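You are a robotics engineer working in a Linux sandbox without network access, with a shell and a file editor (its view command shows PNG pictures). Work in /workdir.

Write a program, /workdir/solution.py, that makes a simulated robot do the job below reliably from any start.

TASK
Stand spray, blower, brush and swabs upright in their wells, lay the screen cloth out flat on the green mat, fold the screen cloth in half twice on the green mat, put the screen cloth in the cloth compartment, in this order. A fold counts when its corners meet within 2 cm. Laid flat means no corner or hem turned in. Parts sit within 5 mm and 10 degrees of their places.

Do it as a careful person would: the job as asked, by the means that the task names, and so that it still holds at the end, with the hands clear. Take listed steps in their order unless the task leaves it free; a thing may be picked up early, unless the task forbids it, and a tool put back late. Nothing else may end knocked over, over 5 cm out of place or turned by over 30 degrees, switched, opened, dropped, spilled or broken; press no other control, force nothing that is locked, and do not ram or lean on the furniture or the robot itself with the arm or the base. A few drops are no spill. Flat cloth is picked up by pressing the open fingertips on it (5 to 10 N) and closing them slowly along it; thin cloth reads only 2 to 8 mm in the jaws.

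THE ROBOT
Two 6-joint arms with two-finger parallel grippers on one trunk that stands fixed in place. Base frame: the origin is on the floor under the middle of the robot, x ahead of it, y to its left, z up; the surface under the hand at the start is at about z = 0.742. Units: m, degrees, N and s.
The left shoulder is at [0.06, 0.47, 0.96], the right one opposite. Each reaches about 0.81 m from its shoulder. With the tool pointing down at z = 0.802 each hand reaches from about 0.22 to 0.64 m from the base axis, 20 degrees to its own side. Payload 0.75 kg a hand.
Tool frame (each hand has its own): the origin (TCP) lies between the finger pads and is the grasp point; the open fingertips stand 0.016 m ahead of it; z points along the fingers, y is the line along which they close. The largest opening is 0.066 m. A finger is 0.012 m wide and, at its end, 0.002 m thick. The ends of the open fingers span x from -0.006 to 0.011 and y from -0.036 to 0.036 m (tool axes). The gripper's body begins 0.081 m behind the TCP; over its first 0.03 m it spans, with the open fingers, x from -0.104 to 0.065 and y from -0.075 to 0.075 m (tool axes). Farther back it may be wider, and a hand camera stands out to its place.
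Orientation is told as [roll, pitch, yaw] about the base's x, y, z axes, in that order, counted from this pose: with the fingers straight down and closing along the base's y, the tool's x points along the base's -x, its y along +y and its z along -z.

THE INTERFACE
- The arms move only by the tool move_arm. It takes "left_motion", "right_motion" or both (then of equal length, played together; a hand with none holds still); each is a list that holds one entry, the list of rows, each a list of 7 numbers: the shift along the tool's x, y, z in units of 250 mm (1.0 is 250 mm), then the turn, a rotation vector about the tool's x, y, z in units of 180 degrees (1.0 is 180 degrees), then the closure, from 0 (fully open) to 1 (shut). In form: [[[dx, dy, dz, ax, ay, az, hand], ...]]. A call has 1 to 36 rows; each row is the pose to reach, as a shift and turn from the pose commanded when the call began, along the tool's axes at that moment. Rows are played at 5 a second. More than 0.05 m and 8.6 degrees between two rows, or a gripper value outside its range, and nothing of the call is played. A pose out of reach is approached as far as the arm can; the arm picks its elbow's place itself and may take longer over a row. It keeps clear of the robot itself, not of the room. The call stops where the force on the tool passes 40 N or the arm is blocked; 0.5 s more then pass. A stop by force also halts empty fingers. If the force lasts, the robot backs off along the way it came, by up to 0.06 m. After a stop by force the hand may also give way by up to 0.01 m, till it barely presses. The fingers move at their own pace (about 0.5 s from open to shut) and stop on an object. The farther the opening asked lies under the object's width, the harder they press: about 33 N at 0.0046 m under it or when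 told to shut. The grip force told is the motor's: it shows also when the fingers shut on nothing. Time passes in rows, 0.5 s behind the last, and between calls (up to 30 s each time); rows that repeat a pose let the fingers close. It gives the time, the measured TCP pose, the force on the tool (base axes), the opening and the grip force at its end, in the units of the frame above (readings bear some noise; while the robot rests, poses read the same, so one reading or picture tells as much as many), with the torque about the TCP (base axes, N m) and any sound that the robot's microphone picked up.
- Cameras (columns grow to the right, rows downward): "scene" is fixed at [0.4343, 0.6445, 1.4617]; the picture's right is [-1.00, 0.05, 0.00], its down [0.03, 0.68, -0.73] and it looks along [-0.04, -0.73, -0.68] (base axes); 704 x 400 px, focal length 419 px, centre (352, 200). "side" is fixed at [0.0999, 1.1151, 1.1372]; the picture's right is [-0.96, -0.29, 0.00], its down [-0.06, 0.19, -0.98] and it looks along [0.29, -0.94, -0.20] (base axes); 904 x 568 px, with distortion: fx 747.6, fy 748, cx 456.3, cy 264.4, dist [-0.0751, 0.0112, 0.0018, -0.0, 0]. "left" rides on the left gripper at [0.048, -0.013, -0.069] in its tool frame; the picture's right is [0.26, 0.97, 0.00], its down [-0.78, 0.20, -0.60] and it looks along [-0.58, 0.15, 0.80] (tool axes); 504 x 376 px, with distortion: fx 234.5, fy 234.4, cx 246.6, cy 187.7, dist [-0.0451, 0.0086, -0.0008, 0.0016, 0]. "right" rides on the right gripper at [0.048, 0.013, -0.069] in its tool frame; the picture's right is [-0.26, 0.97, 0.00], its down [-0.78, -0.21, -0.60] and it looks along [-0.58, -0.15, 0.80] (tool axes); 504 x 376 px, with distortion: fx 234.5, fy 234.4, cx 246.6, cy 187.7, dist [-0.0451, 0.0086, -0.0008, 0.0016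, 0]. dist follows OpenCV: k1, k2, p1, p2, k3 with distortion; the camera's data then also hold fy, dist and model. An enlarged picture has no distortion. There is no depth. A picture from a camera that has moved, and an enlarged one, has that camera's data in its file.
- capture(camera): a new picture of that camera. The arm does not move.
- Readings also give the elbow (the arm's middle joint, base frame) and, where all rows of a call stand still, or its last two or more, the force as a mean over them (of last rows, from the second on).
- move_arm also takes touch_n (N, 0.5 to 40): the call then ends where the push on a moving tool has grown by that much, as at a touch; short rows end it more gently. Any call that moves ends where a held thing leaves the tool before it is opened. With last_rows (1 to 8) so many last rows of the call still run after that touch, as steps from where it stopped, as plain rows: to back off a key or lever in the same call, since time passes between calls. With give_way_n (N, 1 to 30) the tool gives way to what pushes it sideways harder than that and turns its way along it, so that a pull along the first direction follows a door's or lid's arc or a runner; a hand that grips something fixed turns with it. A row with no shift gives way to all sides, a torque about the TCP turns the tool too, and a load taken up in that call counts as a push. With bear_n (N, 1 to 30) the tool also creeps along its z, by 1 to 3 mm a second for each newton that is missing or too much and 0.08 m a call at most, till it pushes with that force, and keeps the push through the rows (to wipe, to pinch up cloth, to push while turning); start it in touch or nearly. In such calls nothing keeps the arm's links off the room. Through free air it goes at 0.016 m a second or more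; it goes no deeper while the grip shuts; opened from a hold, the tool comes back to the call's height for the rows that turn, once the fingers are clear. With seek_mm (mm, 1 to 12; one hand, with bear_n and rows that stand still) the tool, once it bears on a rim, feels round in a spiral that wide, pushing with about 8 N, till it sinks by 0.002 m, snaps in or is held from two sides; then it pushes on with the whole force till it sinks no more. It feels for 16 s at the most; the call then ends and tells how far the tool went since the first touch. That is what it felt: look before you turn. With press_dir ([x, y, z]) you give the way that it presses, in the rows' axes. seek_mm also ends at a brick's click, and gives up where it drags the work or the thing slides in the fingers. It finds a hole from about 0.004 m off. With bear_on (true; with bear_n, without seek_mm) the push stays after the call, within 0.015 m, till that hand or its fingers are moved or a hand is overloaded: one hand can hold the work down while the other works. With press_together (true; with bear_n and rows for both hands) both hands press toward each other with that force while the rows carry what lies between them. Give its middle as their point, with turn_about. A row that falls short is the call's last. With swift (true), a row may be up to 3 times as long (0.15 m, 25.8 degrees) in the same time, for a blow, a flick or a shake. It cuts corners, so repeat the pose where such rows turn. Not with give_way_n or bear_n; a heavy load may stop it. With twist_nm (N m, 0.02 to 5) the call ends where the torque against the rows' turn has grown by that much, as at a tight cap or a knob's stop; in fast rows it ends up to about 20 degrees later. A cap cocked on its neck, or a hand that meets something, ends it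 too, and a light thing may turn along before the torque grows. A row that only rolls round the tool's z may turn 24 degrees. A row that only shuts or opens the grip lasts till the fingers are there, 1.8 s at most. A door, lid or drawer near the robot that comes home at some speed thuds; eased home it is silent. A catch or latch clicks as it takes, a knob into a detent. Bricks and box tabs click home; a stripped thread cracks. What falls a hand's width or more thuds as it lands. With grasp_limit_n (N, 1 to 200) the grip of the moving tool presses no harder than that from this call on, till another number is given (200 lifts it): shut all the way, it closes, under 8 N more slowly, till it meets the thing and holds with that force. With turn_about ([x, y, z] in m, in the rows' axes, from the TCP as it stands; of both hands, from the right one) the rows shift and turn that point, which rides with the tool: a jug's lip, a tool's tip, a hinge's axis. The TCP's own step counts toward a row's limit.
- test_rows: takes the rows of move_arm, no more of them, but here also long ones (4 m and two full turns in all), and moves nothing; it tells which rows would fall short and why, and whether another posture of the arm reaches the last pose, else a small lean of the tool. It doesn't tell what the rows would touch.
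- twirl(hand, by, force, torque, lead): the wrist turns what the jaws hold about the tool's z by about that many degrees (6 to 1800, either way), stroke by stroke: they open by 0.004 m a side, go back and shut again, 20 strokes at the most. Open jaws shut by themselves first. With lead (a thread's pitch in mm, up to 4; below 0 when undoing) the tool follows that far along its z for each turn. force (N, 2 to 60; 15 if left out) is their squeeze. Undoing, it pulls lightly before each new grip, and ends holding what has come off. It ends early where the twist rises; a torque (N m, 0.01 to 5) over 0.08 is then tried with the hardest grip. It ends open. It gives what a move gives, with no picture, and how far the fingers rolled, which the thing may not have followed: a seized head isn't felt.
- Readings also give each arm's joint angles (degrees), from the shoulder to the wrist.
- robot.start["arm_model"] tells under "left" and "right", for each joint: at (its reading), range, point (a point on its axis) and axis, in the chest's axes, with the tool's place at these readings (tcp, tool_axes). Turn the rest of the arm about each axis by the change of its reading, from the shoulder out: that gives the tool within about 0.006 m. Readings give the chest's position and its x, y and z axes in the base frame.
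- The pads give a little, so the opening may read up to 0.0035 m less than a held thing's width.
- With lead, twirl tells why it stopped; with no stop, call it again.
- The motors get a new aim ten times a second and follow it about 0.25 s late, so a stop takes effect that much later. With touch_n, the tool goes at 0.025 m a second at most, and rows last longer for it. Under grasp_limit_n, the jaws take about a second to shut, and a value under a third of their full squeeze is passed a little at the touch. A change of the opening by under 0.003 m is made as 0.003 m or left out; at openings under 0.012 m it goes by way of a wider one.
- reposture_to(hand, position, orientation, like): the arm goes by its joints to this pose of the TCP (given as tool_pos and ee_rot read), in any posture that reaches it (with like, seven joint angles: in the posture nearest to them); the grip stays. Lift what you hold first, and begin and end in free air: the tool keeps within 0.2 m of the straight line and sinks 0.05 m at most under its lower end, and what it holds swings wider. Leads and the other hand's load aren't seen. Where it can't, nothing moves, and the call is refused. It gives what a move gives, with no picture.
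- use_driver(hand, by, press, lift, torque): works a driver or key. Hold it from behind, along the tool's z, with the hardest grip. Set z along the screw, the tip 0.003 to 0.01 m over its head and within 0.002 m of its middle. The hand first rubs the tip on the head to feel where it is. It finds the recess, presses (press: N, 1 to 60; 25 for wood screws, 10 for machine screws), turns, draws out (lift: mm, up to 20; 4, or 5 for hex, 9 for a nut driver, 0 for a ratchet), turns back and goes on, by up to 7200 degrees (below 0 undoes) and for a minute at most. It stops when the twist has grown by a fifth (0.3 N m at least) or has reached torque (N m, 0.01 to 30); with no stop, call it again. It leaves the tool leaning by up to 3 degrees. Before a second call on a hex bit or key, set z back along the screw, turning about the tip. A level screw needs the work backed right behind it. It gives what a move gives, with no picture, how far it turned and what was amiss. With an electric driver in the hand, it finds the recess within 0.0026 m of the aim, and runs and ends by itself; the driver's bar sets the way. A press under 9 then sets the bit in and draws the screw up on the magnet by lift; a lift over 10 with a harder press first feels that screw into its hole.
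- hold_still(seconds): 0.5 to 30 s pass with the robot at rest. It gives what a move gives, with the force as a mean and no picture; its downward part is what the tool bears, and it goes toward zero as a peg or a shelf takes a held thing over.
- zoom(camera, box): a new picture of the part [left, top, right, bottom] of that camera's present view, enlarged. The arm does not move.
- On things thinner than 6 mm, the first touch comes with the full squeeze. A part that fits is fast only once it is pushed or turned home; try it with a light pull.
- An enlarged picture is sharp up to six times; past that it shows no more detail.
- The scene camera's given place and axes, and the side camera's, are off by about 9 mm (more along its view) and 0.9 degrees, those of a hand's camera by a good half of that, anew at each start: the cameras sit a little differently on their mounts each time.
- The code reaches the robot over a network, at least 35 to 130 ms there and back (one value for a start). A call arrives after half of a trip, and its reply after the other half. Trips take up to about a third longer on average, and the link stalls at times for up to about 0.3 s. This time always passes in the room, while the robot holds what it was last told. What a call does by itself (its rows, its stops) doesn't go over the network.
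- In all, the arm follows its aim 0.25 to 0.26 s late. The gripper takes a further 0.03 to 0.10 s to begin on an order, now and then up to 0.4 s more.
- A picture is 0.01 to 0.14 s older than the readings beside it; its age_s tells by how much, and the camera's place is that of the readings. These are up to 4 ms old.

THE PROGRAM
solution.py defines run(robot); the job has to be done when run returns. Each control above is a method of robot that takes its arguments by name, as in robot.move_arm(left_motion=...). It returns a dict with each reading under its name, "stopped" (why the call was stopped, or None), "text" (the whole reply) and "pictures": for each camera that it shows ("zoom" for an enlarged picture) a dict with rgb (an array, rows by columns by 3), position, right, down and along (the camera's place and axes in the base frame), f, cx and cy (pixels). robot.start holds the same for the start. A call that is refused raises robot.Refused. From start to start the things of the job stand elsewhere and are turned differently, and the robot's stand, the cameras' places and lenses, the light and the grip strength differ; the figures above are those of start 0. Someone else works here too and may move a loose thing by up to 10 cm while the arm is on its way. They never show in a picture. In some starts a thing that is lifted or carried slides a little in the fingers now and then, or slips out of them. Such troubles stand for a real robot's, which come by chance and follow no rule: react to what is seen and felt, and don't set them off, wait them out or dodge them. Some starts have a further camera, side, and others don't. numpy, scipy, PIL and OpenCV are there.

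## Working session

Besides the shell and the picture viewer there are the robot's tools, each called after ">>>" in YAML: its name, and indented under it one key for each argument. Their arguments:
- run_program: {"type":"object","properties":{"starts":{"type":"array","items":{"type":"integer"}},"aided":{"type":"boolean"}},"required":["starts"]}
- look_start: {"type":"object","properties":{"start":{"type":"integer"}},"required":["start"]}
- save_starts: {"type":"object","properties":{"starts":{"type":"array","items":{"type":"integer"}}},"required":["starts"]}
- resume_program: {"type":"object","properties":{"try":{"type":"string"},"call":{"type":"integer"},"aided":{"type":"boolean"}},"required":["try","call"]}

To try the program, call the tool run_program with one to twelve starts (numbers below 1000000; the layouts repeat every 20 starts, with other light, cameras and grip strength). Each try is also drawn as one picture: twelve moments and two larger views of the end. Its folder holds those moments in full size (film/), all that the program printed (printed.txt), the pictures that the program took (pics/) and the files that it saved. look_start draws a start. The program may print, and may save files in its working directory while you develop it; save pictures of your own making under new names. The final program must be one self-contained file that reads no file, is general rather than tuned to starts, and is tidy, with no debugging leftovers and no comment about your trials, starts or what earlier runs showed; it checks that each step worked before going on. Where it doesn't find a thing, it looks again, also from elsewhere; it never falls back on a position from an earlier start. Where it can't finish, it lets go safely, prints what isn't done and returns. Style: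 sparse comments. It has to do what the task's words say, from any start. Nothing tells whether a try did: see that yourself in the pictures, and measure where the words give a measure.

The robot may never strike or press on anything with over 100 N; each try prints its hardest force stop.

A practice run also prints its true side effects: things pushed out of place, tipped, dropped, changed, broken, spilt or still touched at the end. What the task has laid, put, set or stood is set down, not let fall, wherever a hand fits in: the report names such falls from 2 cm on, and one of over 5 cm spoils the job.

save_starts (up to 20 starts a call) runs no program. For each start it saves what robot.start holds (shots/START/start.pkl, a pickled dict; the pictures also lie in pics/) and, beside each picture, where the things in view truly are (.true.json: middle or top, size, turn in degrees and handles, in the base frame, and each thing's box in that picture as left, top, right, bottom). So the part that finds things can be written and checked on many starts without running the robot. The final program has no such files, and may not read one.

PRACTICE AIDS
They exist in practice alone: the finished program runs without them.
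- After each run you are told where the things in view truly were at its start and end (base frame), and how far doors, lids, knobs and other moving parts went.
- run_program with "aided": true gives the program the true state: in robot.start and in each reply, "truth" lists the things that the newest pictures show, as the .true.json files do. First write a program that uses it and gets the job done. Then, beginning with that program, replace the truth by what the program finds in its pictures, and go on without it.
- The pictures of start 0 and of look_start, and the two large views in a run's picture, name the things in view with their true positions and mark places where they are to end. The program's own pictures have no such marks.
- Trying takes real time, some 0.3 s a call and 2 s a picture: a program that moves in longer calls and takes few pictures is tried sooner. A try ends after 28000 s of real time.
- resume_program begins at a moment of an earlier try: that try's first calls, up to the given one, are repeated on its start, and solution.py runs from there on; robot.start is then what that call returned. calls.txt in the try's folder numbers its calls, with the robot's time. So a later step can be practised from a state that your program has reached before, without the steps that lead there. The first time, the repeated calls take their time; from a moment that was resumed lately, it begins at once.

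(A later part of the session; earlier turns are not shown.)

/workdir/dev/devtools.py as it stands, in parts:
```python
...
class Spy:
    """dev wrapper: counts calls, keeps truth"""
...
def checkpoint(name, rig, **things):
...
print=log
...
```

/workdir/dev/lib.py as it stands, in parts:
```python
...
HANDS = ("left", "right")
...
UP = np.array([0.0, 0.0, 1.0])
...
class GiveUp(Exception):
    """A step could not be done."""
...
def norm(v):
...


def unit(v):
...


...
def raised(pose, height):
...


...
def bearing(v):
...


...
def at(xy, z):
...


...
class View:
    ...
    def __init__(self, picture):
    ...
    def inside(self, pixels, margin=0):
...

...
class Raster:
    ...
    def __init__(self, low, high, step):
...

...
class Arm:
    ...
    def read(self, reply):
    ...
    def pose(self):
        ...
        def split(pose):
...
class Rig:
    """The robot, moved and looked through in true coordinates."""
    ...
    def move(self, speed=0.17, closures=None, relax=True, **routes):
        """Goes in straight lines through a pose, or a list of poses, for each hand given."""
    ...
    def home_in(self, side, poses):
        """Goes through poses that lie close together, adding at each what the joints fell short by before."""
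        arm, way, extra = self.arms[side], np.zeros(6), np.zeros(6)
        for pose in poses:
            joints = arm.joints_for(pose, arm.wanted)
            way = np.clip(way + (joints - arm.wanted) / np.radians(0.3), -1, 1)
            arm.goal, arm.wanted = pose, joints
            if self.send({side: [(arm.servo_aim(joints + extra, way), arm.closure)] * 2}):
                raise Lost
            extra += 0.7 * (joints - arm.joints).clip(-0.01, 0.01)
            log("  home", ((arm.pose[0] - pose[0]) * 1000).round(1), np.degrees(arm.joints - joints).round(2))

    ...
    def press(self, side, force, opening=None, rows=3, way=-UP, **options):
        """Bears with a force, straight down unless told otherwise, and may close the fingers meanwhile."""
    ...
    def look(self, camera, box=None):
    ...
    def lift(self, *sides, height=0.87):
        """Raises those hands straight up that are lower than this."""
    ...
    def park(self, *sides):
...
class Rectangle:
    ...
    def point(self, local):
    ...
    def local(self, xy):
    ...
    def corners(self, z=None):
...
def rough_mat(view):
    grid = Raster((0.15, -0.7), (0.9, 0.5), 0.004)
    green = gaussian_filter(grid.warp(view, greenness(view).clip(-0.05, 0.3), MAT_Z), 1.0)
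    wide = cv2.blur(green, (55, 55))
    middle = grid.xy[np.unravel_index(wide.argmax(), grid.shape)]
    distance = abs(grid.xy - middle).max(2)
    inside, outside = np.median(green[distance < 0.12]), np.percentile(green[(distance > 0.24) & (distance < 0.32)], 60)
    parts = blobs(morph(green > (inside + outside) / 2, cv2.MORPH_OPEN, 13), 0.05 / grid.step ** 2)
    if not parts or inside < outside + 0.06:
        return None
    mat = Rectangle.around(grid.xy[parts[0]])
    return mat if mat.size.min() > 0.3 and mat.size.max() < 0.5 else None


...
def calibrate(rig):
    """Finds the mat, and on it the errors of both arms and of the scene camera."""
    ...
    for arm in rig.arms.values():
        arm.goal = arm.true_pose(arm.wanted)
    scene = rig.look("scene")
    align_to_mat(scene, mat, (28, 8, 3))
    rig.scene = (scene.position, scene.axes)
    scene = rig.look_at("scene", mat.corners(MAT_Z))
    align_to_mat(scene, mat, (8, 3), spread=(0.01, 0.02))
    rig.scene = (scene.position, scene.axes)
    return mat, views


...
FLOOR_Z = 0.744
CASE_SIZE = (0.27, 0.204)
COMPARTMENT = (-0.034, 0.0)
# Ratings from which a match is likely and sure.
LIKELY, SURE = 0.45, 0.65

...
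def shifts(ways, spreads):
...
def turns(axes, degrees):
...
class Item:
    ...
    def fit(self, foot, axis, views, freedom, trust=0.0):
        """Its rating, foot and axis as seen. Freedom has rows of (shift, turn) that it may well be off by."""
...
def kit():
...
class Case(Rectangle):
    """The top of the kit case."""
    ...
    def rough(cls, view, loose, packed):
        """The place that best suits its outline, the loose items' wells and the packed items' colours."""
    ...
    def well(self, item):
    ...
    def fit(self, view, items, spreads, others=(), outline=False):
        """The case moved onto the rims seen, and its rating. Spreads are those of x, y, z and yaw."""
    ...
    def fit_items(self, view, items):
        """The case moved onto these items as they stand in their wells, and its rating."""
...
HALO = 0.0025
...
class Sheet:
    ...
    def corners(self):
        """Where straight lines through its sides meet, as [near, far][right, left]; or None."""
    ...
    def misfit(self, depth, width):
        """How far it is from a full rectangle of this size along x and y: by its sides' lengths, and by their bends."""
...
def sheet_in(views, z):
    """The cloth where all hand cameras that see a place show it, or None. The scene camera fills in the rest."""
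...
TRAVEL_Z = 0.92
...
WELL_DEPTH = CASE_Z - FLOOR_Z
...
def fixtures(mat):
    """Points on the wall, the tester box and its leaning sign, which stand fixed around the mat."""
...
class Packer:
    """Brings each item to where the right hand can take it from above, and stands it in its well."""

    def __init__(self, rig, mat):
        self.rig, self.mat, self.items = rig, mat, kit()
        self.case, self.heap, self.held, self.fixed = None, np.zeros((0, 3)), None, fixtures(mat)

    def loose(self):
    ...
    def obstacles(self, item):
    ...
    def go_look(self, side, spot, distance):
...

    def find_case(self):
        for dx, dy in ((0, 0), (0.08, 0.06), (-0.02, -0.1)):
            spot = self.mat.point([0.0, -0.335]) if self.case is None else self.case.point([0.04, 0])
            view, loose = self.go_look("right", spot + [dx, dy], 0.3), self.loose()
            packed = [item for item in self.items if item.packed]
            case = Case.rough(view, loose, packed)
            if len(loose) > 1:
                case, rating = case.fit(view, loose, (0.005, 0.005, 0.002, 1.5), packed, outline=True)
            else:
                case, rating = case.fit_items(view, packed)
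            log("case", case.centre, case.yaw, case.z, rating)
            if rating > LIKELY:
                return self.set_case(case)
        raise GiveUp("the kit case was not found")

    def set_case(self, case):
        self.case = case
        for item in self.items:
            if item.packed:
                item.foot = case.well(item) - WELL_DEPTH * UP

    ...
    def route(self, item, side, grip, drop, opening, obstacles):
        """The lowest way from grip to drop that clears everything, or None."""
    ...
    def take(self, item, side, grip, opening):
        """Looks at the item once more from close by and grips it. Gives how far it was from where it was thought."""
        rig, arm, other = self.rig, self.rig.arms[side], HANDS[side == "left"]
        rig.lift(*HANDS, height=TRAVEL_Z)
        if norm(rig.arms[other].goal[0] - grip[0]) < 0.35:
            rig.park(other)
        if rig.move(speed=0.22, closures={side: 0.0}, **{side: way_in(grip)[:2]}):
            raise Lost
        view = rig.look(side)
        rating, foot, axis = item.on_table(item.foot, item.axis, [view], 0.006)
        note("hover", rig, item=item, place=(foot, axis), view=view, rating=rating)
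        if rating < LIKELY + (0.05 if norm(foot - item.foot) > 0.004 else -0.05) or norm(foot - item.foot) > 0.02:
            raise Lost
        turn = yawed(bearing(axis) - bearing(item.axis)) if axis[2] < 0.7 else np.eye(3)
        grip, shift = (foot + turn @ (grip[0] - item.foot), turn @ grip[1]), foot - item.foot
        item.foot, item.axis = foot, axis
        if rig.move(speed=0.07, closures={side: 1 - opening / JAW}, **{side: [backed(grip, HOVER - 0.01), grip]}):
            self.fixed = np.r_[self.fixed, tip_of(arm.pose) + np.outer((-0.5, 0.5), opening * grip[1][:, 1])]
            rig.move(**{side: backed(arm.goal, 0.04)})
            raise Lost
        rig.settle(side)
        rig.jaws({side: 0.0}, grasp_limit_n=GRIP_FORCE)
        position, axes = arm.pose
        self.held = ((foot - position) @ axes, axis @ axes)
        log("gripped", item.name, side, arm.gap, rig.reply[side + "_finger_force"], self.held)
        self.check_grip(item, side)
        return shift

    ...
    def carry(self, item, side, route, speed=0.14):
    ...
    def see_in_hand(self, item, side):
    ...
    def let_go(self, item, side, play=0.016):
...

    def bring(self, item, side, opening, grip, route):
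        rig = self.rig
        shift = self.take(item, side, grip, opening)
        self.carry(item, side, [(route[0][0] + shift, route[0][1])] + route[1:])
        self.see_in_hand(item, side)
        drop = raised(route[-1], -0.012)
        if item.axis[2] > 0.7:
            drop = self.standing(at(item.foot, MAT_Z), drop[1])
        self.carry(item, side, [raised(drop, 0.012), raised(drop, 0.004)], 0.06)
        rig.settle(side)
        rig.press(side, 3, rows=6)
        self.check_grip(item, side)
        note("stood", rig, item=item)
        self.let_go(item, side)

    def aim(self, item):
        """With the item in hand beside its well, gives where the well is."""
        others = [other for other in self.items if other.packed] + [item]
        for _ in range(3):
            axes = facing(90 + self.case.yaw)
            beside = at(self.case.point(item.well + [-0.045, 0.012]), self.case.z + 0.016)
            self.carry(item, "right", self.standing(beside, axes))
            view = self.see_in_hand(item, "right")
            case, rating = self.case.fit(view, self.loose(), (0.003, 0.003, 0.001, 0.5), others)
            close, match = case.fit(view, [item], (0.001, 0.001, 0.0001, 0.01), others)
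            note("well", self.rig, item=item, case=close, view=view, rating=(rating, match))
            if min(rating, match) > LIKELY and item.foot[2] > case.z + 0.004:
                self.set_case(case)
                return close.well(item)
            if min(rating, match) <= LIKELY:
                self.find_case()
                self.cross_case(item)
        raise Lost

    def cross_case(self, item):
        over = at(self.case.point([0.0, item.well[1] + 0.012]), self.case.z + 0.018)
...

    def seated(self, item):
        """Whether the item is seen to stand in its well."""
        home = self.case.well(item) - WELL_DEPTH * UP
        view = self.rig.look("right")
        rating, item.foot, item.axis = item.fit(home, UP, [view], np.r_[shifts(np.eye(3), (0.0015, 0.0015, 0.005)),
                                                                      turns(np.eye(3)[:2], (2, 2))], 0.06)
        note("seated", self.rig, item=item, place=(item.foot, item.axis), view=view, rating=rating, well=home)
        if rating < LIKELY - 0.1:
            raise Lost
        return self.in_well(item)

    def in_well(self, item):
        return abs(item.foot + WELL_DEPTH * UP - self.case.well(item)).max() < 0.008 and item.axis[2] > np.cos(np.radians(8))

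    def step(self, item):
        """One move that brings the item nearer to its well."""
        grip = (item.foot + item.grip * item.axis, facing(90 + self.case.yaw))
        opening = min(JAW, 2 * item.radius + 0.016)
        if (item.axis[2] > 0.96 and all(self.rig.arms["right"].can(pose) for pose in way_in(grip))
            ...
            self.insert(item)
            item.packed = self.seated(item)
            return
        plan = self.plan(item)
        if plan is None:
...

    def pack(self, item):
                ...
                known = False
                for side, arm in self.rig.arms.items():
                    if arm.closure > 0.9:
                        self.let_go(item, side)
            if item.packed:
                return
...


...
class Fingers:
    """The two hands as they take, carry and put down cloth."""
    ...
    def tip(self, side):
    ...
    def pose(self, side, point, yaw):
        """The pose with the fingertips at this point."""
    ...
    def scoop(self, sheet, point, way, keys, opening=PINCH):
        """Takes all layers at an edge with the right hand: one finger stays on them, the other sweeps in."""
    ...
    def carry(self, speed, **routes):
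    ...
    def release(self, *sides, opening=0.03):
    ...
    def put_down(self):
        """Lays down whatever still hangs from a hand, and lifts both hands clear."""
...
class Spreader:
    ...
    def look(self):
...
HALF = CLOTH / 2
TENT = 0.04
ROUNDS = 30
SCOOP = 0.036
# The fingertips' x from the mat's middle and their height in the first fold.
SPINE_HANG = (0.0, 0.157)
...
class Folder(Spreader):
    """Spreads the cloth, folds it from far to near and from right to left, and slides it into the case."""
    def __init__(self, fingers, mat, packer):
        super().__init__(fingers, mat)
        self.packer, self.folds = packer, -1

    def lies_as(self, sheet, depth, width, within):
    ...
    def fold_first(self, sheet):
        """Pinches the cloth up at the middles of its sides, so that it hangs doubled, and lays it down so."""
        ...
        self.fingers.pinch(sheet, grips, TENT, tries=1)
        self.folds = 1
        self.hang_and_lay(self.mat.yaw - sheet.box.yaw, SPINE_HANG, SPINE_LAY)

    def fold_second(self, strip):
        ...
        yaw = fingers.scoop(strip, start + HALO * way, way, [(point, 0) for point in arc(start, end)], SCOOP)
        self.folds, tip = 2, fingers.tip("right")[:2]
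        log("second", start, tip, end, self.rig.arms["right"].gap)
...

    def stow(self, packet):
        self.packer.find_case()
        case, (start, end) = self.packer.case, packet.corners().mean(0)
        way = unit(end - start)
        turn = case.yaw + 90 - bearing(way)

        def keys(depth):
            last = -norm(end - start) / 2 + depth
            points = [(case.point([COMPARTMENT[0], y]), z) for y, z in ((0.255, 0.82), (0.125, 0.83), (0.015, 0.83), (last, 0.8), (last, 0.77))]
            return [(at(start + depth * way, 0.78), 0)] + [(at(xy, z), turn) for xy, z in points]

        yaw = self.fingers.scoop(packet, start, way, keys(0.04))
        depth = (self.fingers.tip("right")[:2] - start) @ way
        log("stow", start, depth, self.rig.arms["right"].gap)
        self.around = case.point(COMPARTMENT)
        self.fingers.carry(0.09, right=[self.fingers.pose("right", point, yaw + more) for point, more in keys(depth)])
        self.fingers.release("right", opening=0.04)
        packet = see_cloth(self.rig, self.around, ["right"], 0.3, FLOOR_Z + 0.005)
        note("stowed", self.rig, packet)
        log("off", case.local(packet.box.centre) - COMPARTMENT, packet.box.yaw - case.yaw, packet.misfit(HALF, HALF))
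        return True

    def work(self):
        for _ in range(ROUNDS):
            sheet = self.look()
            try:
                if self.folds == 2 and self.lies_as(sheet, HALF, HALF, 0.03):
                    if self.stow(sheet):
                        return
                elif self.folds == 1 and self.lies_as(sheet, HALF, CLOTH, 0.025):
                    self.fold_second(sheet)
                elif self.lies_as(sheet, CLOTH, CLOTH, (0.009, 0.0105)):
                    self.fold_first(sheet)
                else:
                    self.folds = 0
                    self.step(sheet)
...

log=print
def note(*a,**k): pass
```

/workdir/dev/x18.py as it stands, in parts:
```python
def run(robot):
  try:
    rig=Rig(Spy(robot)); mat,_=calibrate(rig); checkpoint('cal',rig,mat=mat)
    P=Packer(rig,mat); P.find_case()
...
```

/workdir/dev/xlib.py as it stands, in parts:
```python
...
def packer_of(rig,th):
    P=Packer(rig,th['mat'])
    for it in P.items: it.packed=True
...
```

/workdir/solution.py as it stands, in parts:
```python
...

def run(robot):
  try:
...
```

View /workdir/tmp/g.png

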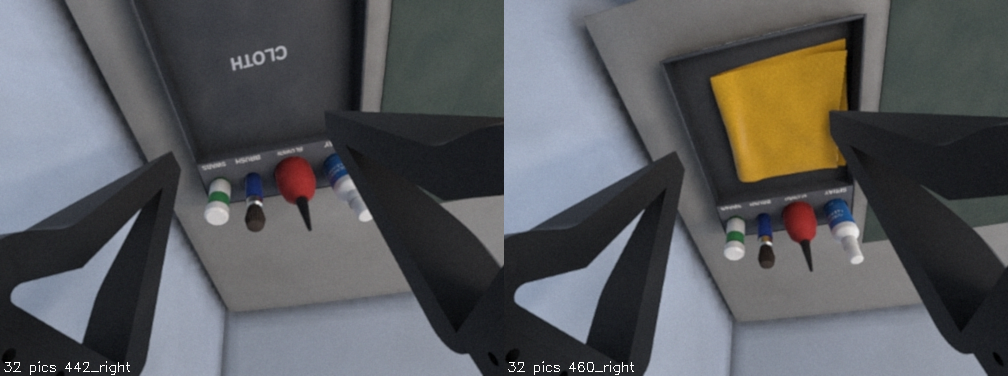

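```bash
cd /workdir; python3 - <<'E'
p='src/f_wells.py'; s=open(p).read()
a=s.index('    def find_case'); b=s.index('    def set_case')
s=s[:a]+'''    def find_case(self):
        """Finds the case by its empty wells or, once they are filled, by the items. Gives the view."""
        loose, packed = self.loose(), [item for item in self.items if item.packed]
        for aside in ((0, 0), (0.08, 0.06), (-0.02, -0.1)):
            if len(loose) > 1:
                spot = self.mat.point([0.0, -0.335]) if self.case is None else self.case.point([0.04, 0])
                view = self.go_look("right", spot + aside, 0.3)
                case, rating = Case.rough(view, loose, packed).fit(view, loose, (0.005, 0.005, 0.002, 1.5), packed, outline=True)
            else:
                view = self.go_look("right", self.case.point([-0.025, 0.015]) + aside, 0.35)
                case, rating = Case.rough(view, loose, packed).fit_items(view, packed)
            log("case", case.centre, case.yaw, case.z, rating)
            if rating > LIKELY:
                self.set_case(case)
                return view
        raise GiveUp("the kit case was not found")

'''+s[b:]
s=s.replace('''        self.case, self.heap, self.held, self.fixed = None, np.zeros((0, 3)), None, fixtures(mat)
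''','''        self.case, self.heap, self.fixed = None, np.zeros((0, 3)), fixtures(mat)
        self.held, self.refuge = None, None
''')
s=s.replace('''        self.held = ((foot - position) @ axes, axis @ axes)
        log("gripped"''','''        self.held, self.refuge = ((foot - position) @ axes, axis @ axes), grip
        log("gripped"''')
s=s.replace('''        self.see_in_hand(item, side)
        drop = raised(route[-1], -0.012)
''','''        drop = self.refuge = raised(route[-1], -0.012)
        self.see_in_hand(item, side)
''')
s=s.replace('''    def bring(self''','''    def set_down(self, item):
        """Puts the item back, if a hand still holds it, and opens that hand."""
        for side, arm in self.rig.arms.items():
            if arm.closure > 0.9:
                if arm.gap > 0.008:
                    height = max(arm.goal[0][2], self.refuge[0][2] + 0.05)
                    self.rig.move(speed=0.1, **{side: [(at(pose[0], height), pose[1]) for pose in (arm.goal, self.refuge)]
                                                + [raised(self.refuge, 0.025)]})
                    self.rig.press(side, 3, rows=15)
                self.let_go(item, side)

    def bring(self''')
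s=s.replace('''        self.cross_case(item)
        rig.press("right", 3, rows=12)
        raise Lost
''','''        raise Lost
''')
a=s.index('    def seated'); b=s.index('    def in_well')
s=s[:a]+'''    def seated(self, item, view):
        """Whether the item is seen to stand in its well."""
        home = self.case.well(item) - WELL_DEPTH * UP
        rating, item.foot, item.axis = item.fit(home, UP, [view], np.r_[shifts(np.eye(3), (0.0015, 0.0015, 0.005)),
                                                                      turns(np.eye(3)[:2], (2, 2))], 0.06)
        note("seated", self.rig, item=item, place=(item.foot, item.axis), view=view, rating=rating, well=home)
        return rating > LIKELY - 0.1 and self.in_well(item)

'''+s[b:]
s=s.replace('''            item.packed = self.seated(item)
            return
''','''            item.packed = self.seated(item, self.rig.look("right"))
            if not item.packed:
                raise Lost
            return
''')
s=s.replace('''                for side, arm in self.rig.arms.items():
                    if arm.closure > 0.9:
                        self.let_go(item, side)
            if item.packed:''','''                self.set_down(item)
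            if item.packed:''')
s+='''
    def confirm(self, view):
        """Stands those items in their wells again that are no longer seen there."""
        for item in self.items:
            item.packed = self.seated(item, view)
        for item in self.loose():
            self.pack(item)
'''
open(p,'w').write(s)

p='src/i_folds.py'; s=open(p).read()
a=s.index('    def stow'); b=s.index('    def work')
s=s[:a]+'''    def stow(self, packet):
        """Scoops the packet up by its fold and draws it low over the case's wall. Gives whether it lies inside."""
        fingers, packer = self.fingers, self.packer
        packer.find_case()
        fingers.obstacles = packer.obstacles(None)
        case, (start, end) = packer.case, packet.corners().mean(0)
        way = unit(end - start)
        turn = case.yaw + 90 - bearing(way)

        def keys(depth):
            last = depth - norm(end - start) / 2
            steps = (0.255, 0.82), (0.125, 0.83), (0.015, 0.83), (last, 0.8), (last, 0.77)
            return [(at(start + depth * way, 0.78), 0)] + [(at(case.point([COMPARTMENT[0], y]), z), turn) for y, z in steps]

        yaw = fingers.scoop(packet, start + HALO * way, way, keys(0.04))
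        depth = (fingers.tip("right")[:2] - start) @ way
        log("stow", start, depth, self.rig.arms["right"].gap)
        self.around, self.trail = case.point(COMPARTMENT), None
        fingers.carry(0.09, right=[fingers.pose("right", point, yaw + more) for point, more in keys(depth)])
        fingers.release("right", opening=0.04)
        view = packer.find_case()
        packet = sheet_in([view, self.rig.look("scene")], FLOOR_Z + 0.007)
        packer.confirm(view)
        if packet is None:
            return False
        packet.views = [view, view]
        note("stowed", self.rig, packet)
        log("off", packer.case.local(packet.box.centre) - COMPARTMENT, packet.box.yaw - packer.case.yaw, packet.misfit(HALF, HALF))
        return (abs(packer.case.local(packet.outline) - COMPARTMENT).max() < COMPARTMENT_SIZE / 2
                and abs(packet.box.size - HALF).max() < 0.025)

'''+s[b:]
open(p,'w').write(s)
p='src/d_items.py'; s=open(p).read()
s=s.replace('COMPARTMENT = (-0.034, 0.0)\n','COMPARTMENT = (-0.034, 0.0)\nCOMPARTMENT_SIZE = 0.195\n')
open(p,'w').write(s)
p='src/c_calibration.py'; s=open(p).read()
s=s.replace('    return mat, views\n','    return mat\n')
open(p,'w').write(s)
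E
cat > src/z_run.py <<'E'
# ---------------------------------------------------------------- the job

def withdraw(rig):
    rig.lift(*HANDS, height=TRAVEL_Z)
    rig.park()


def run(robot):
    rig, items, packer, folder = Rig(robot), kit(), None, None
    try:
        mat = calibrate(rig)
        packer = Packer(rig, mat, items)
        packer.find_case()
        for item in items:
            packer.pack(item)
        packer.heap = packer.heap[:0]
        withdraw(rig)
        folder = Folder(Fingers(rig, packer.obstacles(None)), mat, packer)
        folder.work()
        print("The kit is packed.")
    except Exception as trouble:
        log(traceback.format_exc())
        undone = [f"stand the {item.name} in its well" for item in items if not item.packed]
        undone += CLOTH_STEPS[folder.done() if folder else 0:]
        print(f"Stopped: {str(trouble) or type(trouble).__name__}. Not done: {', '.join(undone)}.")
        if packer and packer.held:
            packer.set_down(packer.loose()[0])
        elif folder:
            folder.fingers.put_down()
    withdraw(rig)
E
python3 - <<'E'
p='/workdir/src/f_wells.py'; s=open(p).read()
s=s.replace('''    def __init__(self, rig, mat):
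        self.rig, self.mat, self.items = rig, mat, kit()
''','''    def __init__(self, rig, mat, items):
        self.rig, self.mat, self.items = rig, mat, items
''')
open(p,'w').write(s)
p='/workdir/src/i_folds.py'; s=open(p).read()
s=s.replace('ROUNDS = 30\n','''ROUNDS = 30
CLOTH_STEPS = ["lay the cloth out flat", "fold it once", "fold it a second time", "put it in its compartment"]
''')
s=s.replace('''        self.packer, self.folds = packer, -1
''','''        self.packer, self.done = packer, 0
''')
s=s.replace('self.folds = 1\n','self.done = 2\n').replace('self.folds, tip = 2,','self.done, tip = 3,')
s=s.replace('self.folds == 2','self.done == 3').replace('self.folds == 1','self.done == 2').replace('self.folds = 0','self.done = 0')
s=s.replace('''                    self.fold_first(sheet)
''','''                    self.done = 1
                    self.fold_first(sheet)
''')
open(p,'w').write(s)
p='/workdir/src/z_run.py'; s=open(p).read()
s=s.replace('folder.done()','folder.done')
open(p,'w').write(s)
p='/workdir/dev/xlib.py'; s=open(p).read()
s=s.replace("Packer(rig,th['mat'])","Packer(rig,th['mat'],kit())")
open(p,'w').write(s)
E
cat > dev/build.py <<'E'
"""build.py: final; build.py dev: the same with logging; build.py lib; build.py dev/xN.py"""
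import sys,glob,re,ast
parts=sorted(glob.glob('/workdir/src/[a-y]_*.py'))
mode=sys.argv[1] if len(sys.argv)>1 else 'final'
lib='\n\n'.join(open(p).read() for p in parts)
open('/workdir/dev/lib.py','w').write(lib+'\nlog=print\ndef note(*a,**k): pass\n')
run=open('/workdir/src/z_run.py').read()
pre=open('/workdir/dev/devtools.py').read()+'\n\n'+open('/workdir/dev/xlib.py').read()+'\n\n'
if mode=='final':
    out='\n'.join(l for l in (lib+'\n\n'+run).split('\n') if not re.match(r'\s*(log\(|note\(|\w+\.views = )',l)); ast.parse(out)
elif mode=='dev':
    run=run.replace('Rig(robot)','Rig(Spy(robot))').replace('        packer = Packer(','        checkpoint("cal", rig, mat=mat)\n        packer = Packer(')
    run=run.replace('        folder = Folder(','        checkpoint("items", rig, mat=mat, case=packer.case)\n        folder = Folder(')
    out=lib+'\n\n'+pre+run
elif mode!='lib': out=lib+'\n\n'+pre+run.split('def run(')[0]+open(mode).read()
if mode!='lib': open('/workdir/solution.py','w').write(out)
E
python3 dev/build.py && python3 -m pyflakes solution.py; python3 dev/build.py dev
```

```text
Traceback (most recent call last):
  File "/workdir/dev/build.py", line 10, in <module>
    out='\n'.join(l for l in (lib+'\n\n'+run).split('\n') if not re.match(r'\s*(log\(|note\(|\w+\.views = )',l)); ast.parse(out)
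                                                                                                                  ~~~~~~~~~^^^^^
    return compile(source, filename, mode, flags,
                   _feature_version=feature_version, optimize=optimize)
  File "<unknown>", line 2021
    self.fingers.put_down()
    ^^^^
IndentationError: expected an indented block after 'except' statement on line 2020
```

>>> run_program:
  starts: [43,45,49,35,36,37,38,39]
  aided: true

```text
start 43: the program ran to its end; ended at 816 s after 436 calls; force stops 0; side effects: none; picture: runs/060_start43/film.png
truly, at the start (base frame, m): spray bottle middle [0.587, 0.405, 0.799], turned 30.0 degrees; air blower middle [0.556, 0.249, 0.802], turned 142.0 degrees; dust brush middle [0.546, 0.136, 0.795], turned -71.0 degrees; swab tube middle [0.594, 0.329, 0.784], turned -126.0 degrees; screen cloth middle [0.371, 0.138, 0.762], its own corners [[0.395, 0.253, 0.744], [0.358, 0.152, 0.741], [0.444, 0.033, 0.743], [0.347, 0.194, 0.773]], 19% lying open; green mat top [0.46, -0.12, 0.742], turned 90.0 degrees; cloth compartment top [0.386, -0.455, 0.744], turned -90.0 degrees; sound lead middle [0.376, 0.575, 0.743]; video plug middle [0.511, 0.671, 0.746], turned -90.0 degrees; sound plug middle [0.513, 0.604, 0.745], turned -90.0 degrees; sound plug middle [0.513, 0.546, 0.745], turned -90.0 degrees; network lead middle [0.376, 0.45, 0.743]
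truly, at the end (base frame, m): spray bottle middle [0.523, -0.379, 0.803], turned -113.0 degrees; air blower middle [0.523, -0.437, 0.806], turned 96.0 degrees; dust brush middle [0.521, -0.489, 0.799], turned -97.0 degrees; swab tube middle [0.523, -0.533, 0.788], turned -176.0 degrees; screen cloth middle [0.387, -0.451, 0.749], its own corners [[0.453, -0.372, 0.745], [0.446, -0.397, 0.752], [0.456, -0.38, 0.751], [0.454, -0.375, 0.749]], 26% lying open; green mat top [0.46, -0.12, 0.742], turned 90.0 degrees; cloth compartment top [0.386, -0.455, 0.744], turned -90.0 degrees; sound lead middle [0.376, 0.575, 0.743]; network lead middle [0.376, 0.45, 0.743]; kit case middle [0.42, -0.455, 0.754], turned -90.0 degrees; sound plug middle [0.513, 0.546, 0.745], turned -90.0 degrees; network plug middle [0.512, 0.479, 0.747], turned -90.0 degrees; sound plug middle [0.513, 0.604, 0.745], turned -90.0 degrees; network plug middle [0.512, 0.421, 0.747], turned -90.0 degrees; video plug middle [0.511, 0.671, 0.746], turned -90.0 degrees

start 45: the program ran to its end; ended at 2161 s after 1237 calls; force stops 18, the hardest at 42 N; side effects: none; picture: runs/060_start45/film.png
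truly, at the start (base frame, m): spray bottle middle [0.608, 0.289, 0.799], turned -21.0 degrees; air blower middle [0.385, 0.338, 0.802], turned -163.0 degrees; dust brush middle [0.471, 0.133, 0.795], turned -77.0 degrees; swab tube middle [0.618, 0.217, 0.784], turned -69.0 degrees; screen cloth middle [0.353, 0.117, 0.76], its own corners [[0.288, 0.214, 0.741], [0.345, 0.133, 0.741], [0.463, 0.035, 0.743], [0.346, 0.149, 0.782]], 20% lying open; green mat top [0.46, -0.12, 0.742], turned 90.0 degrees; cloth compartment top [0.386, -0.455, 0.744], turned -90.0 degrees; network lead middle [0.376, 0.45, 0.743]; network plug middle [0.512, 0.421, 0.747], turned -90.0 degrees
truly, at the end (base frame, m): spray bottle middle [0.522, -0.38, 0.803], turned -22.0 degrees; air blower middle [0.521, -0.438, 0.806], turned -132.0 degrees; dust brush middle [0.521, -0.49, 0.799], turned -69.0 degrees; swab tube middle [0.522, -0.533, 0.788], turned -76.0 degrees; screen cloth middle [0.451, -0.081, 0.745], its own corners [[0.337, 0.075, 0.755], [0.568, 0.033, 0.746], [0.587, -0.241, 0.746], [0.315, -0.192, 0.758]], 93% lying open; green mat top [0.46, -0.12, 0.742], turned 90.0 degrees; cloth compartment top [0.386, -0.455, 0.744], turned -90.0 degrees; sound lead middle [0.376, 0.575, 0.743]; network lead middle [0.376, 0.45, 0.743]; kit case middle [0.42, -0.455, 0.754], turned -90.0 degrees; network plug middle [0.512, 0.421, 0.747], turned -90.0 degrees

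start 49: the program ran to its end; ended at 911 s after 525 calls; force stops 0; side effects: none; picture: runs/060_start49/film.png
truly, at the start (base frame, m): spray bottle middle [0.465, 0.302, 0.799], turned 101.0 degrees; air blower middle [0.516, 0.177, 0.802], turned 6.0 degrees; dust brush middle [0.505, 0.112, 0.795], turned -82.0 degrees; swab tube middle [0.601, 0.192, 0.784], turned 33.0 degrees; screen cloth middle [0.349, 0.184, 0.759], its own corners [[0.36, 0.303, 0.744], [0.319, 0.194, 0.741], [0.433, 0.111, 0.759], [0.303, 0.237, 0.743]], 23% lying open; green mat top [0.46, -0.12, 0.742], turned 90.0 degrees; cloth compartment top [0.386, -0.455, 0.744], turned -90.0 degrees; sound lead middle [0.376, 0.575, 0.743]; video plug middle [0.511, 0.671, 0.746], turned -90.0 degrees; sound plug middle [0.513, 0.604, 0.745], turned -90.0 degrees; kit case middle [0.42, -0.455, 0.754], turned -90.0 degrees; network lead middle [0.376, 0.45, 0.743]; network plug middle [0.512, 0.479, 0.747], turned -90.0 degrees; network plug middle [0.512, 0.421, 0.747], turned -90.0 degrees
truly, at the end (base frame, m): spray bottle middle [0.523, -0.38, 0.803], turned 64.0 degrees; air blower middle [0.52, -0.437, 0.806], turned -5.0 degrees; dust brush middle [0.521, -0.49, 0.799], turned -99.0 degrees; swab tube middle [0.523, -0.533, 0.788], turned 4.0 degrees; screen cloth middle [0.381, -0.456, 0.749], its own corners [[0.448, -0.389, 0.745], [0.451, -0.387, 0.756], [0.454, -0.386, 0.748], [0.452, -0.388, 0.746]], 26% lying open; green mat top [0.46, -0.12, 0.742], turned 90.0 degrees; cloth compartment top [0.386, -0.455, 0.744], turned -90.0 degrees; sound lead middle [0.376, 0.575, 0.743]; network lead middle [0.376, 0.45, 0.743]; kit case middle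 [0.42, -0.455, 0.754], turned -90.0 degrees; network plug middle [0.512, 0.479, 0.747], turned -90.0 degrees; sound plug middle [0.513, 0.604, 0.745], turned -90.0 degrees; network plug middle [0.512, 0.421, 0.747], turned -90.0 degrees; video plug middle [0.511, 0.671, 0.746], turned -90.0 degrees

start 35: the program ran to its end; ended at 2076 s after 1189 calls; force stops 9, the hardest at 41 N; side effects: none; picture: runs/060_start35/film.png
truly, at the start (base frame, m): spray bottle middle [0.433, 0.233, 0.799], turned 138.0 degrees; air blower middle [0.628, 0.347, 0.802], turned 127.0 degrees; dust brush middle [0.517, 0.132, 0.795], turned -98.0 degrees; swab tube middle [0.541, 0.343, 0.784], turned 27.0 degrees; screen cloth middle [0.365, 0.125, 0.759], its own corners [[0.348, 0.235, 0.742], [0.363, 0.142, 0.741], [0.458, 0.031, 0.743], [0.301, 0.158, 0.77]], 20% lying open; green mat top [0.46, -0.12, 0.742], turned 90.0 degrees; cloth compartment top [0.386, -0.455, 0.744], turned -90.0 degrees; sound lead middle [0.376, 0.575, 0.743]; video plug middle [0.51, 0.671, 0.746], turned -90.0 degrees; sound plug middle [0.513, 0.604, 0.745], turned -90.0 degrees; kit case middle [0.42, -0.455, 0.754], turned -90.0 degrees; sound plug middle [0.513, 0.546, 0.745], turned -90.0 degrees; network lead middle [0.376, 0.45, 0.743]; network plug middle [0.512, 0.479, 0.747], turned -90.0 degrees
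truly, at the end (base frame, m): spray bottle middle [0.523, -0.378, 0.803], turned 65.0 degrees; air blower middle [0.523, -0.436, 0.806], turned 24.0 degrees; dust brush middle [0.523, -0.488, 0.799], turned -93.0 degrees; swab tube middle [0.523, -0.532, 0.788], turned -14.0 degrees; screen cloth middle [0.388, -0.449, 0.751], its own corners [[0.444, -0.392, 0.778], [0.441, -0.383, 0.752], [0.45, -0.378, 0.756], [0.449, -0.371, 0.745]], 25% lying open; green mat top [0.46, -0.12, 0.742], turned 90.0 degrees; cloth compartment top [0.386, -0.455, 0.744], turned -90.0 degrees; sound lead middle [0.376, 0.575, 0.743]; network lead middle [0.376, 0.45, 0.743]; kit case middle [0.42, -0.455, 0.754], turned -90.0 degrees; sound plug middle [0.513, 0.546, 0.745], turned -90.0 degrees; network plug middle [0.512, 0.479, 0.747], turned -90.0 degrees; sound plug middle [0.513, 0.604, 0.745], turned -90.0 degrees; network plug middle [0.512, 0.421, 0.747], turned -90.0 degrees; video plug middle [0.51, 0.671, 0.746], turned -90.0 degrees

start 36: the program ran to its end; ended at 798 s after 446 calls; force stops 0; side effects: none; picture: runs/060_start36/film.png
truly, at the start (base frame, m): spray bottle middle [0.736, 0.25, 0.799], turned -87.0 degrees; air blower middle [0.589, 0.172, 0.802], turned 60.0 degrees; dust brush middle [0.507, 0.137, 0.795], turned -65.0 degrees; swab tube middle [0.471, 0.218, 0.784], turned 90.0 degrees; screen cloth middle [0.407, 0.225, 0.757], its own corners [[0.377, 0.34, 0.741], [0.376, 0.222, 0.741], [0.498, 0.144, 0.764], [0.323, 0.224, 0.741]], 26% lying open; green mat top [0.46, -0.12, 0.742], turned 90.0 degrees; cloth compartment top [0.386, -0.455, 0.744], turned -90.0 degrees; sound lead middle [0.376, 0.575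, 0.743]; video plug middle [0.51, 0.671, 0.746], turned -90.0 degrees; sound plug middle [0.513, 0.604, 0.745], turned -90.0 degrees; sound plug middle [0.513, 0.546, 0.745], turned -90.0 degrees; network lead middle [0.376, 0.45, 0.743]; network plug middle [0.512, 0.479, 0.747], turned -90.0 degrees
truly, at the end (base frame, m): spray bottle middle [0.523, -0.38, 0.803], turned -100.0 degrees; air blower middle [0.523, -0.437, 0.806], turned 95.0 degrees; dust brush middle [0.522, -0.49, 0.799], turned -89.0 degrees; swab tube middle [0.523, -0.534, 0.788], turned 1.0 degrees; screen cloth middle [0.391, -0.461, 0.752], its own corners [[0.448, -0.383, 0.746], [0.451, -0.403, 0.759], [0.457, -0.382, 0.756], [0.45, -0.389, 0.752]], 25% lying open; green mat top [0.46, -0.12, 0.742], turned 90.0 degrees; cloth compartment top [0.386, -0.455, 0.744], turned -90.0 degrees; sound lead middle [0.376, 0.575, 0.743]; network lead middle [0.376, 0.45, 0.743]; kit case middle [0.42, -0.455, 0.754], turned -90.0 degrees; sound plug middle [0.513, 0.546, 0.745], turned -90.0 degrees; network plug middle [0.512, 0.479, 0.747], turned -90.0 degrees; sound plug middle [0.513, 0.604, 0.745], turned -90.0 degrees; network plug middle [0.512, 0.421, 0.747], turned -90.0 degrees; video plug middle [0.51, 0.671, 0.746], turned -90.0 degrees

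start 37: the program ran to its end; ended at 1814 s after 1043 calls; force stops 29, the hardest at 40 N; side effects: none; picture: runs/060_start37/film.png
truly, at the start (base frame, m): spray bottle middle [0.646, 0.205, 0.799], turned -66.0 degrees; air blower middle [0.552, 0.247, 0.802], turned -117.0 degrees; dust brush middle [0.5, 0.131, 0.795], turned -88.0 degrees; swab tube middle [0.588, 0.377, 0.784], turned 38.0 degrees; screen cloth middle [0.372, 0.136, 0.764], its own corners [[0.331, 0.237, 0.741], [0.36, 0.126, 0.741], [0.465, 0.096, 0.748], [0.306, 0.131, 0.741]], 18% lying open; green mat top [0.46, -0.12, 0.742], turned 90.0 degrees; cloth compartment top [0.386, -0.455, 0.744], turned -90.0 degrees; network plug middle [0.512, 0.421, 0.747], turned -90.0 degrees; network lead middle [0.376, 0.45, 0.743]; network plug middle [0.512, 0.479, 0.747], turned -90.0 degrees; sound plug middle [0.513, 0.546, 0.745], turned -90.0 degrees; sound lead middle [0.376, 0.575, 0.743]
truly, at the end (base frame, m): spray bottle middle [0.522, -0.379, 0.803], turned 173.0 degrees; air blower middle [0.523, -0.435, 0.806], turned -148.0 degrees; dust brush middle [0.522, -0.489, 0.799], turned -106.0 degrees; swab tube middle [0.523, -0.534, 0.788], turned -68.0 degrees; screen cloth middle [0.487, -0.078, 0.757], its own corners [[0.458, -0.063, 0.744], [0.539, 0.03, 0.766], [0.493, -0.148, 0.762], [0.485, -0.073, 0.753]], 23% lying open; green mat top [0.46, -0.12, 0.742], turned 90.0 degrees; cloth compartment top [0.386, -0.455, 0.744], turned -90.0 degrees; network lead middle [0.376, 0.45, 0.743]; kit case middle [0.42, -0.455, 0.754], turned -90.0 degrees; network plug middle [0.512, 0.479, 0.747], turned -90.0 degrees; network plug middle [0.512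, 0.421, 0.747], turned -90.0 degrees

start 38: the program ran to its end; ended at 721 s after 389 calls; force stops 0; side effects: none; picture: runs/060_start38/film.png
truly, at the start (base frame, m): spray bottle middle [0.699, 0.271, 0.799], turned -153.0 degrees; air blower middle [0.529, 0.188, 0.802], turned -11.0 degrees; dust brush middle [0.552, 0.114, 0.795], turned -79.0 degrees; swab tube middle [0.496, 0.313, 0.784], turned 0.0 degrees; screen cloth middle [0.332, 0.182, 0.76], its own corners [[0.331, 0.285, 0.741], [0.341, 0.195, 0.741], [0.42, 0.075, 0.743], [0.243, 0.207, 0.751]], 21% lying open; green mat top [0.46, -0.12, 0.742], turned 90.0 degrees; cloth compartment top [0.386, -0.455, 0.744], turned -90.0 degrees; network lead middle [0.376, 0.45, 0.743]
truly, at the end (base frame, m): spray bottle middle [0.522, -0.38, 0.803], turned 148.0 degrees; air blower middle [0.52, -0.437, 0.806], turned -37.0 degrees; dust brush middle [0.52, -0.488, 0.799], turned -100.0 degrees; swab tube middle [0.522, -0.533, 0.788], turned -36.0 degrees; screen cloth middle [0.375, -0.462, 0.749], its own corners [[0.439, -0.386, 0.753], [0.438, -0.388, 0.756], [0.436, -0.4, 0.76], [0.433, -0.381, 0.753]], 26% lying open; green mat top [0.46, -0.12, 0.742], turned 90.0 degrees; cloth compartment top [0.386, -0.455, 0.744], turned -90.0 degrees; network lead middle [0.376, 0.45, 0.743]; kit case middle [0.42, -0.455, 0.754], turned -90.0 degrees; network plug middle [0.512, 0.479, 0.747], turned -90.0 degrees; network plug middle [0.512, 0.421, 0.747], turned -90.0 degrees

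start 39: the program ran to its end; ended at 1981 s after 1122 calls; force stops 7, the hardest at 40 N; side effects: none; picture: runs/060_start39/film.png
truly, at the start (base frame, m): spray bottle middle [0.516, 0.181, 0.799], turned 151.0 degrees; air blower middle [0.65, 0.25, 0.802], turned -174.0 degrees; dust brush middle [0.444, 0.137, 0.795], turned -90.0 degrees; swab tube middle [0.66, 0.358, 0.784], turned 71.0 degrees; screen cloth middle [0.344, 0.152, 0.761], its own corners [[0.353, 0.267, 0.745], [0.329, 0.149, 0.741], [0.426, 0.042, 0.746], [0.322, 0.211, 0.768]], 19% lying open; green mat top [0.46, -0.12, 0.742], turned 90.0 degrees; cloth compartment top [0.386, -0.455, 0.744], turned -90.0 degrees; sound lead middle [0.376, 0.575, 0.743]; video plug middle [0.51, 0.671, 0.746], turned -90.0 degrees; sound plug middle [0.513, 0.604, 0.745], turned -90.0 degrees; sound plug middle [0.513, 0.546, 0.745], turned -90.0 degrees; network lead middle [0.376, 0.45, 0.743]; network plug middle [0.512, 0.479, 0.747], turned -90.0 degrees
truly, at the end (base frame, m): spray bottle middle [0.52, -0.381, 0.803], turned 153.0 degrees; air blower middle [0.521, -0.436, 0.806], turned 153.0 degrees; dust brush middle [0.522, -0.489, 0.799], turned -60.0 degrees; swab tube middle [0.521, -0.533, 0.788], turned 7.0 degrees; screen cloth middle [0.347, -0.094, 0.756], its own corners [[0.37, -0.282, 0.743], [0.39, -0.026, 0.767], [0.382, 0.018, 0.749], [0.347, -0.144, 0.752]], 33% lying open; green mat top [0.46, -0.12, 0.742], turned 90.0 degrees; cloth compartment top [0.386, -0.455, 0.744], turned -90.0 degrees; sound lead middle [0.376, 0.575, 0.743]; network lead middle [0.376, 0.45, 0.743]; kit case middle [0.42, -0.455, 0.754], turned -90.0 degrees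; sound plug middle [0.513, 0.546, 0.745], turned -90.0 degrees; network plug middle [0.512, 0.479, 0.747], turned -90.0 degrees; sound plug middle [0.513, 0.604, 0.745], turned -90.0 degrees; network plug middle [0.512, 0.421, 0.747], turned -90.0 degrees; video plug middle [0.51, 0.671, 0.746], turned -90.0 degrees
```

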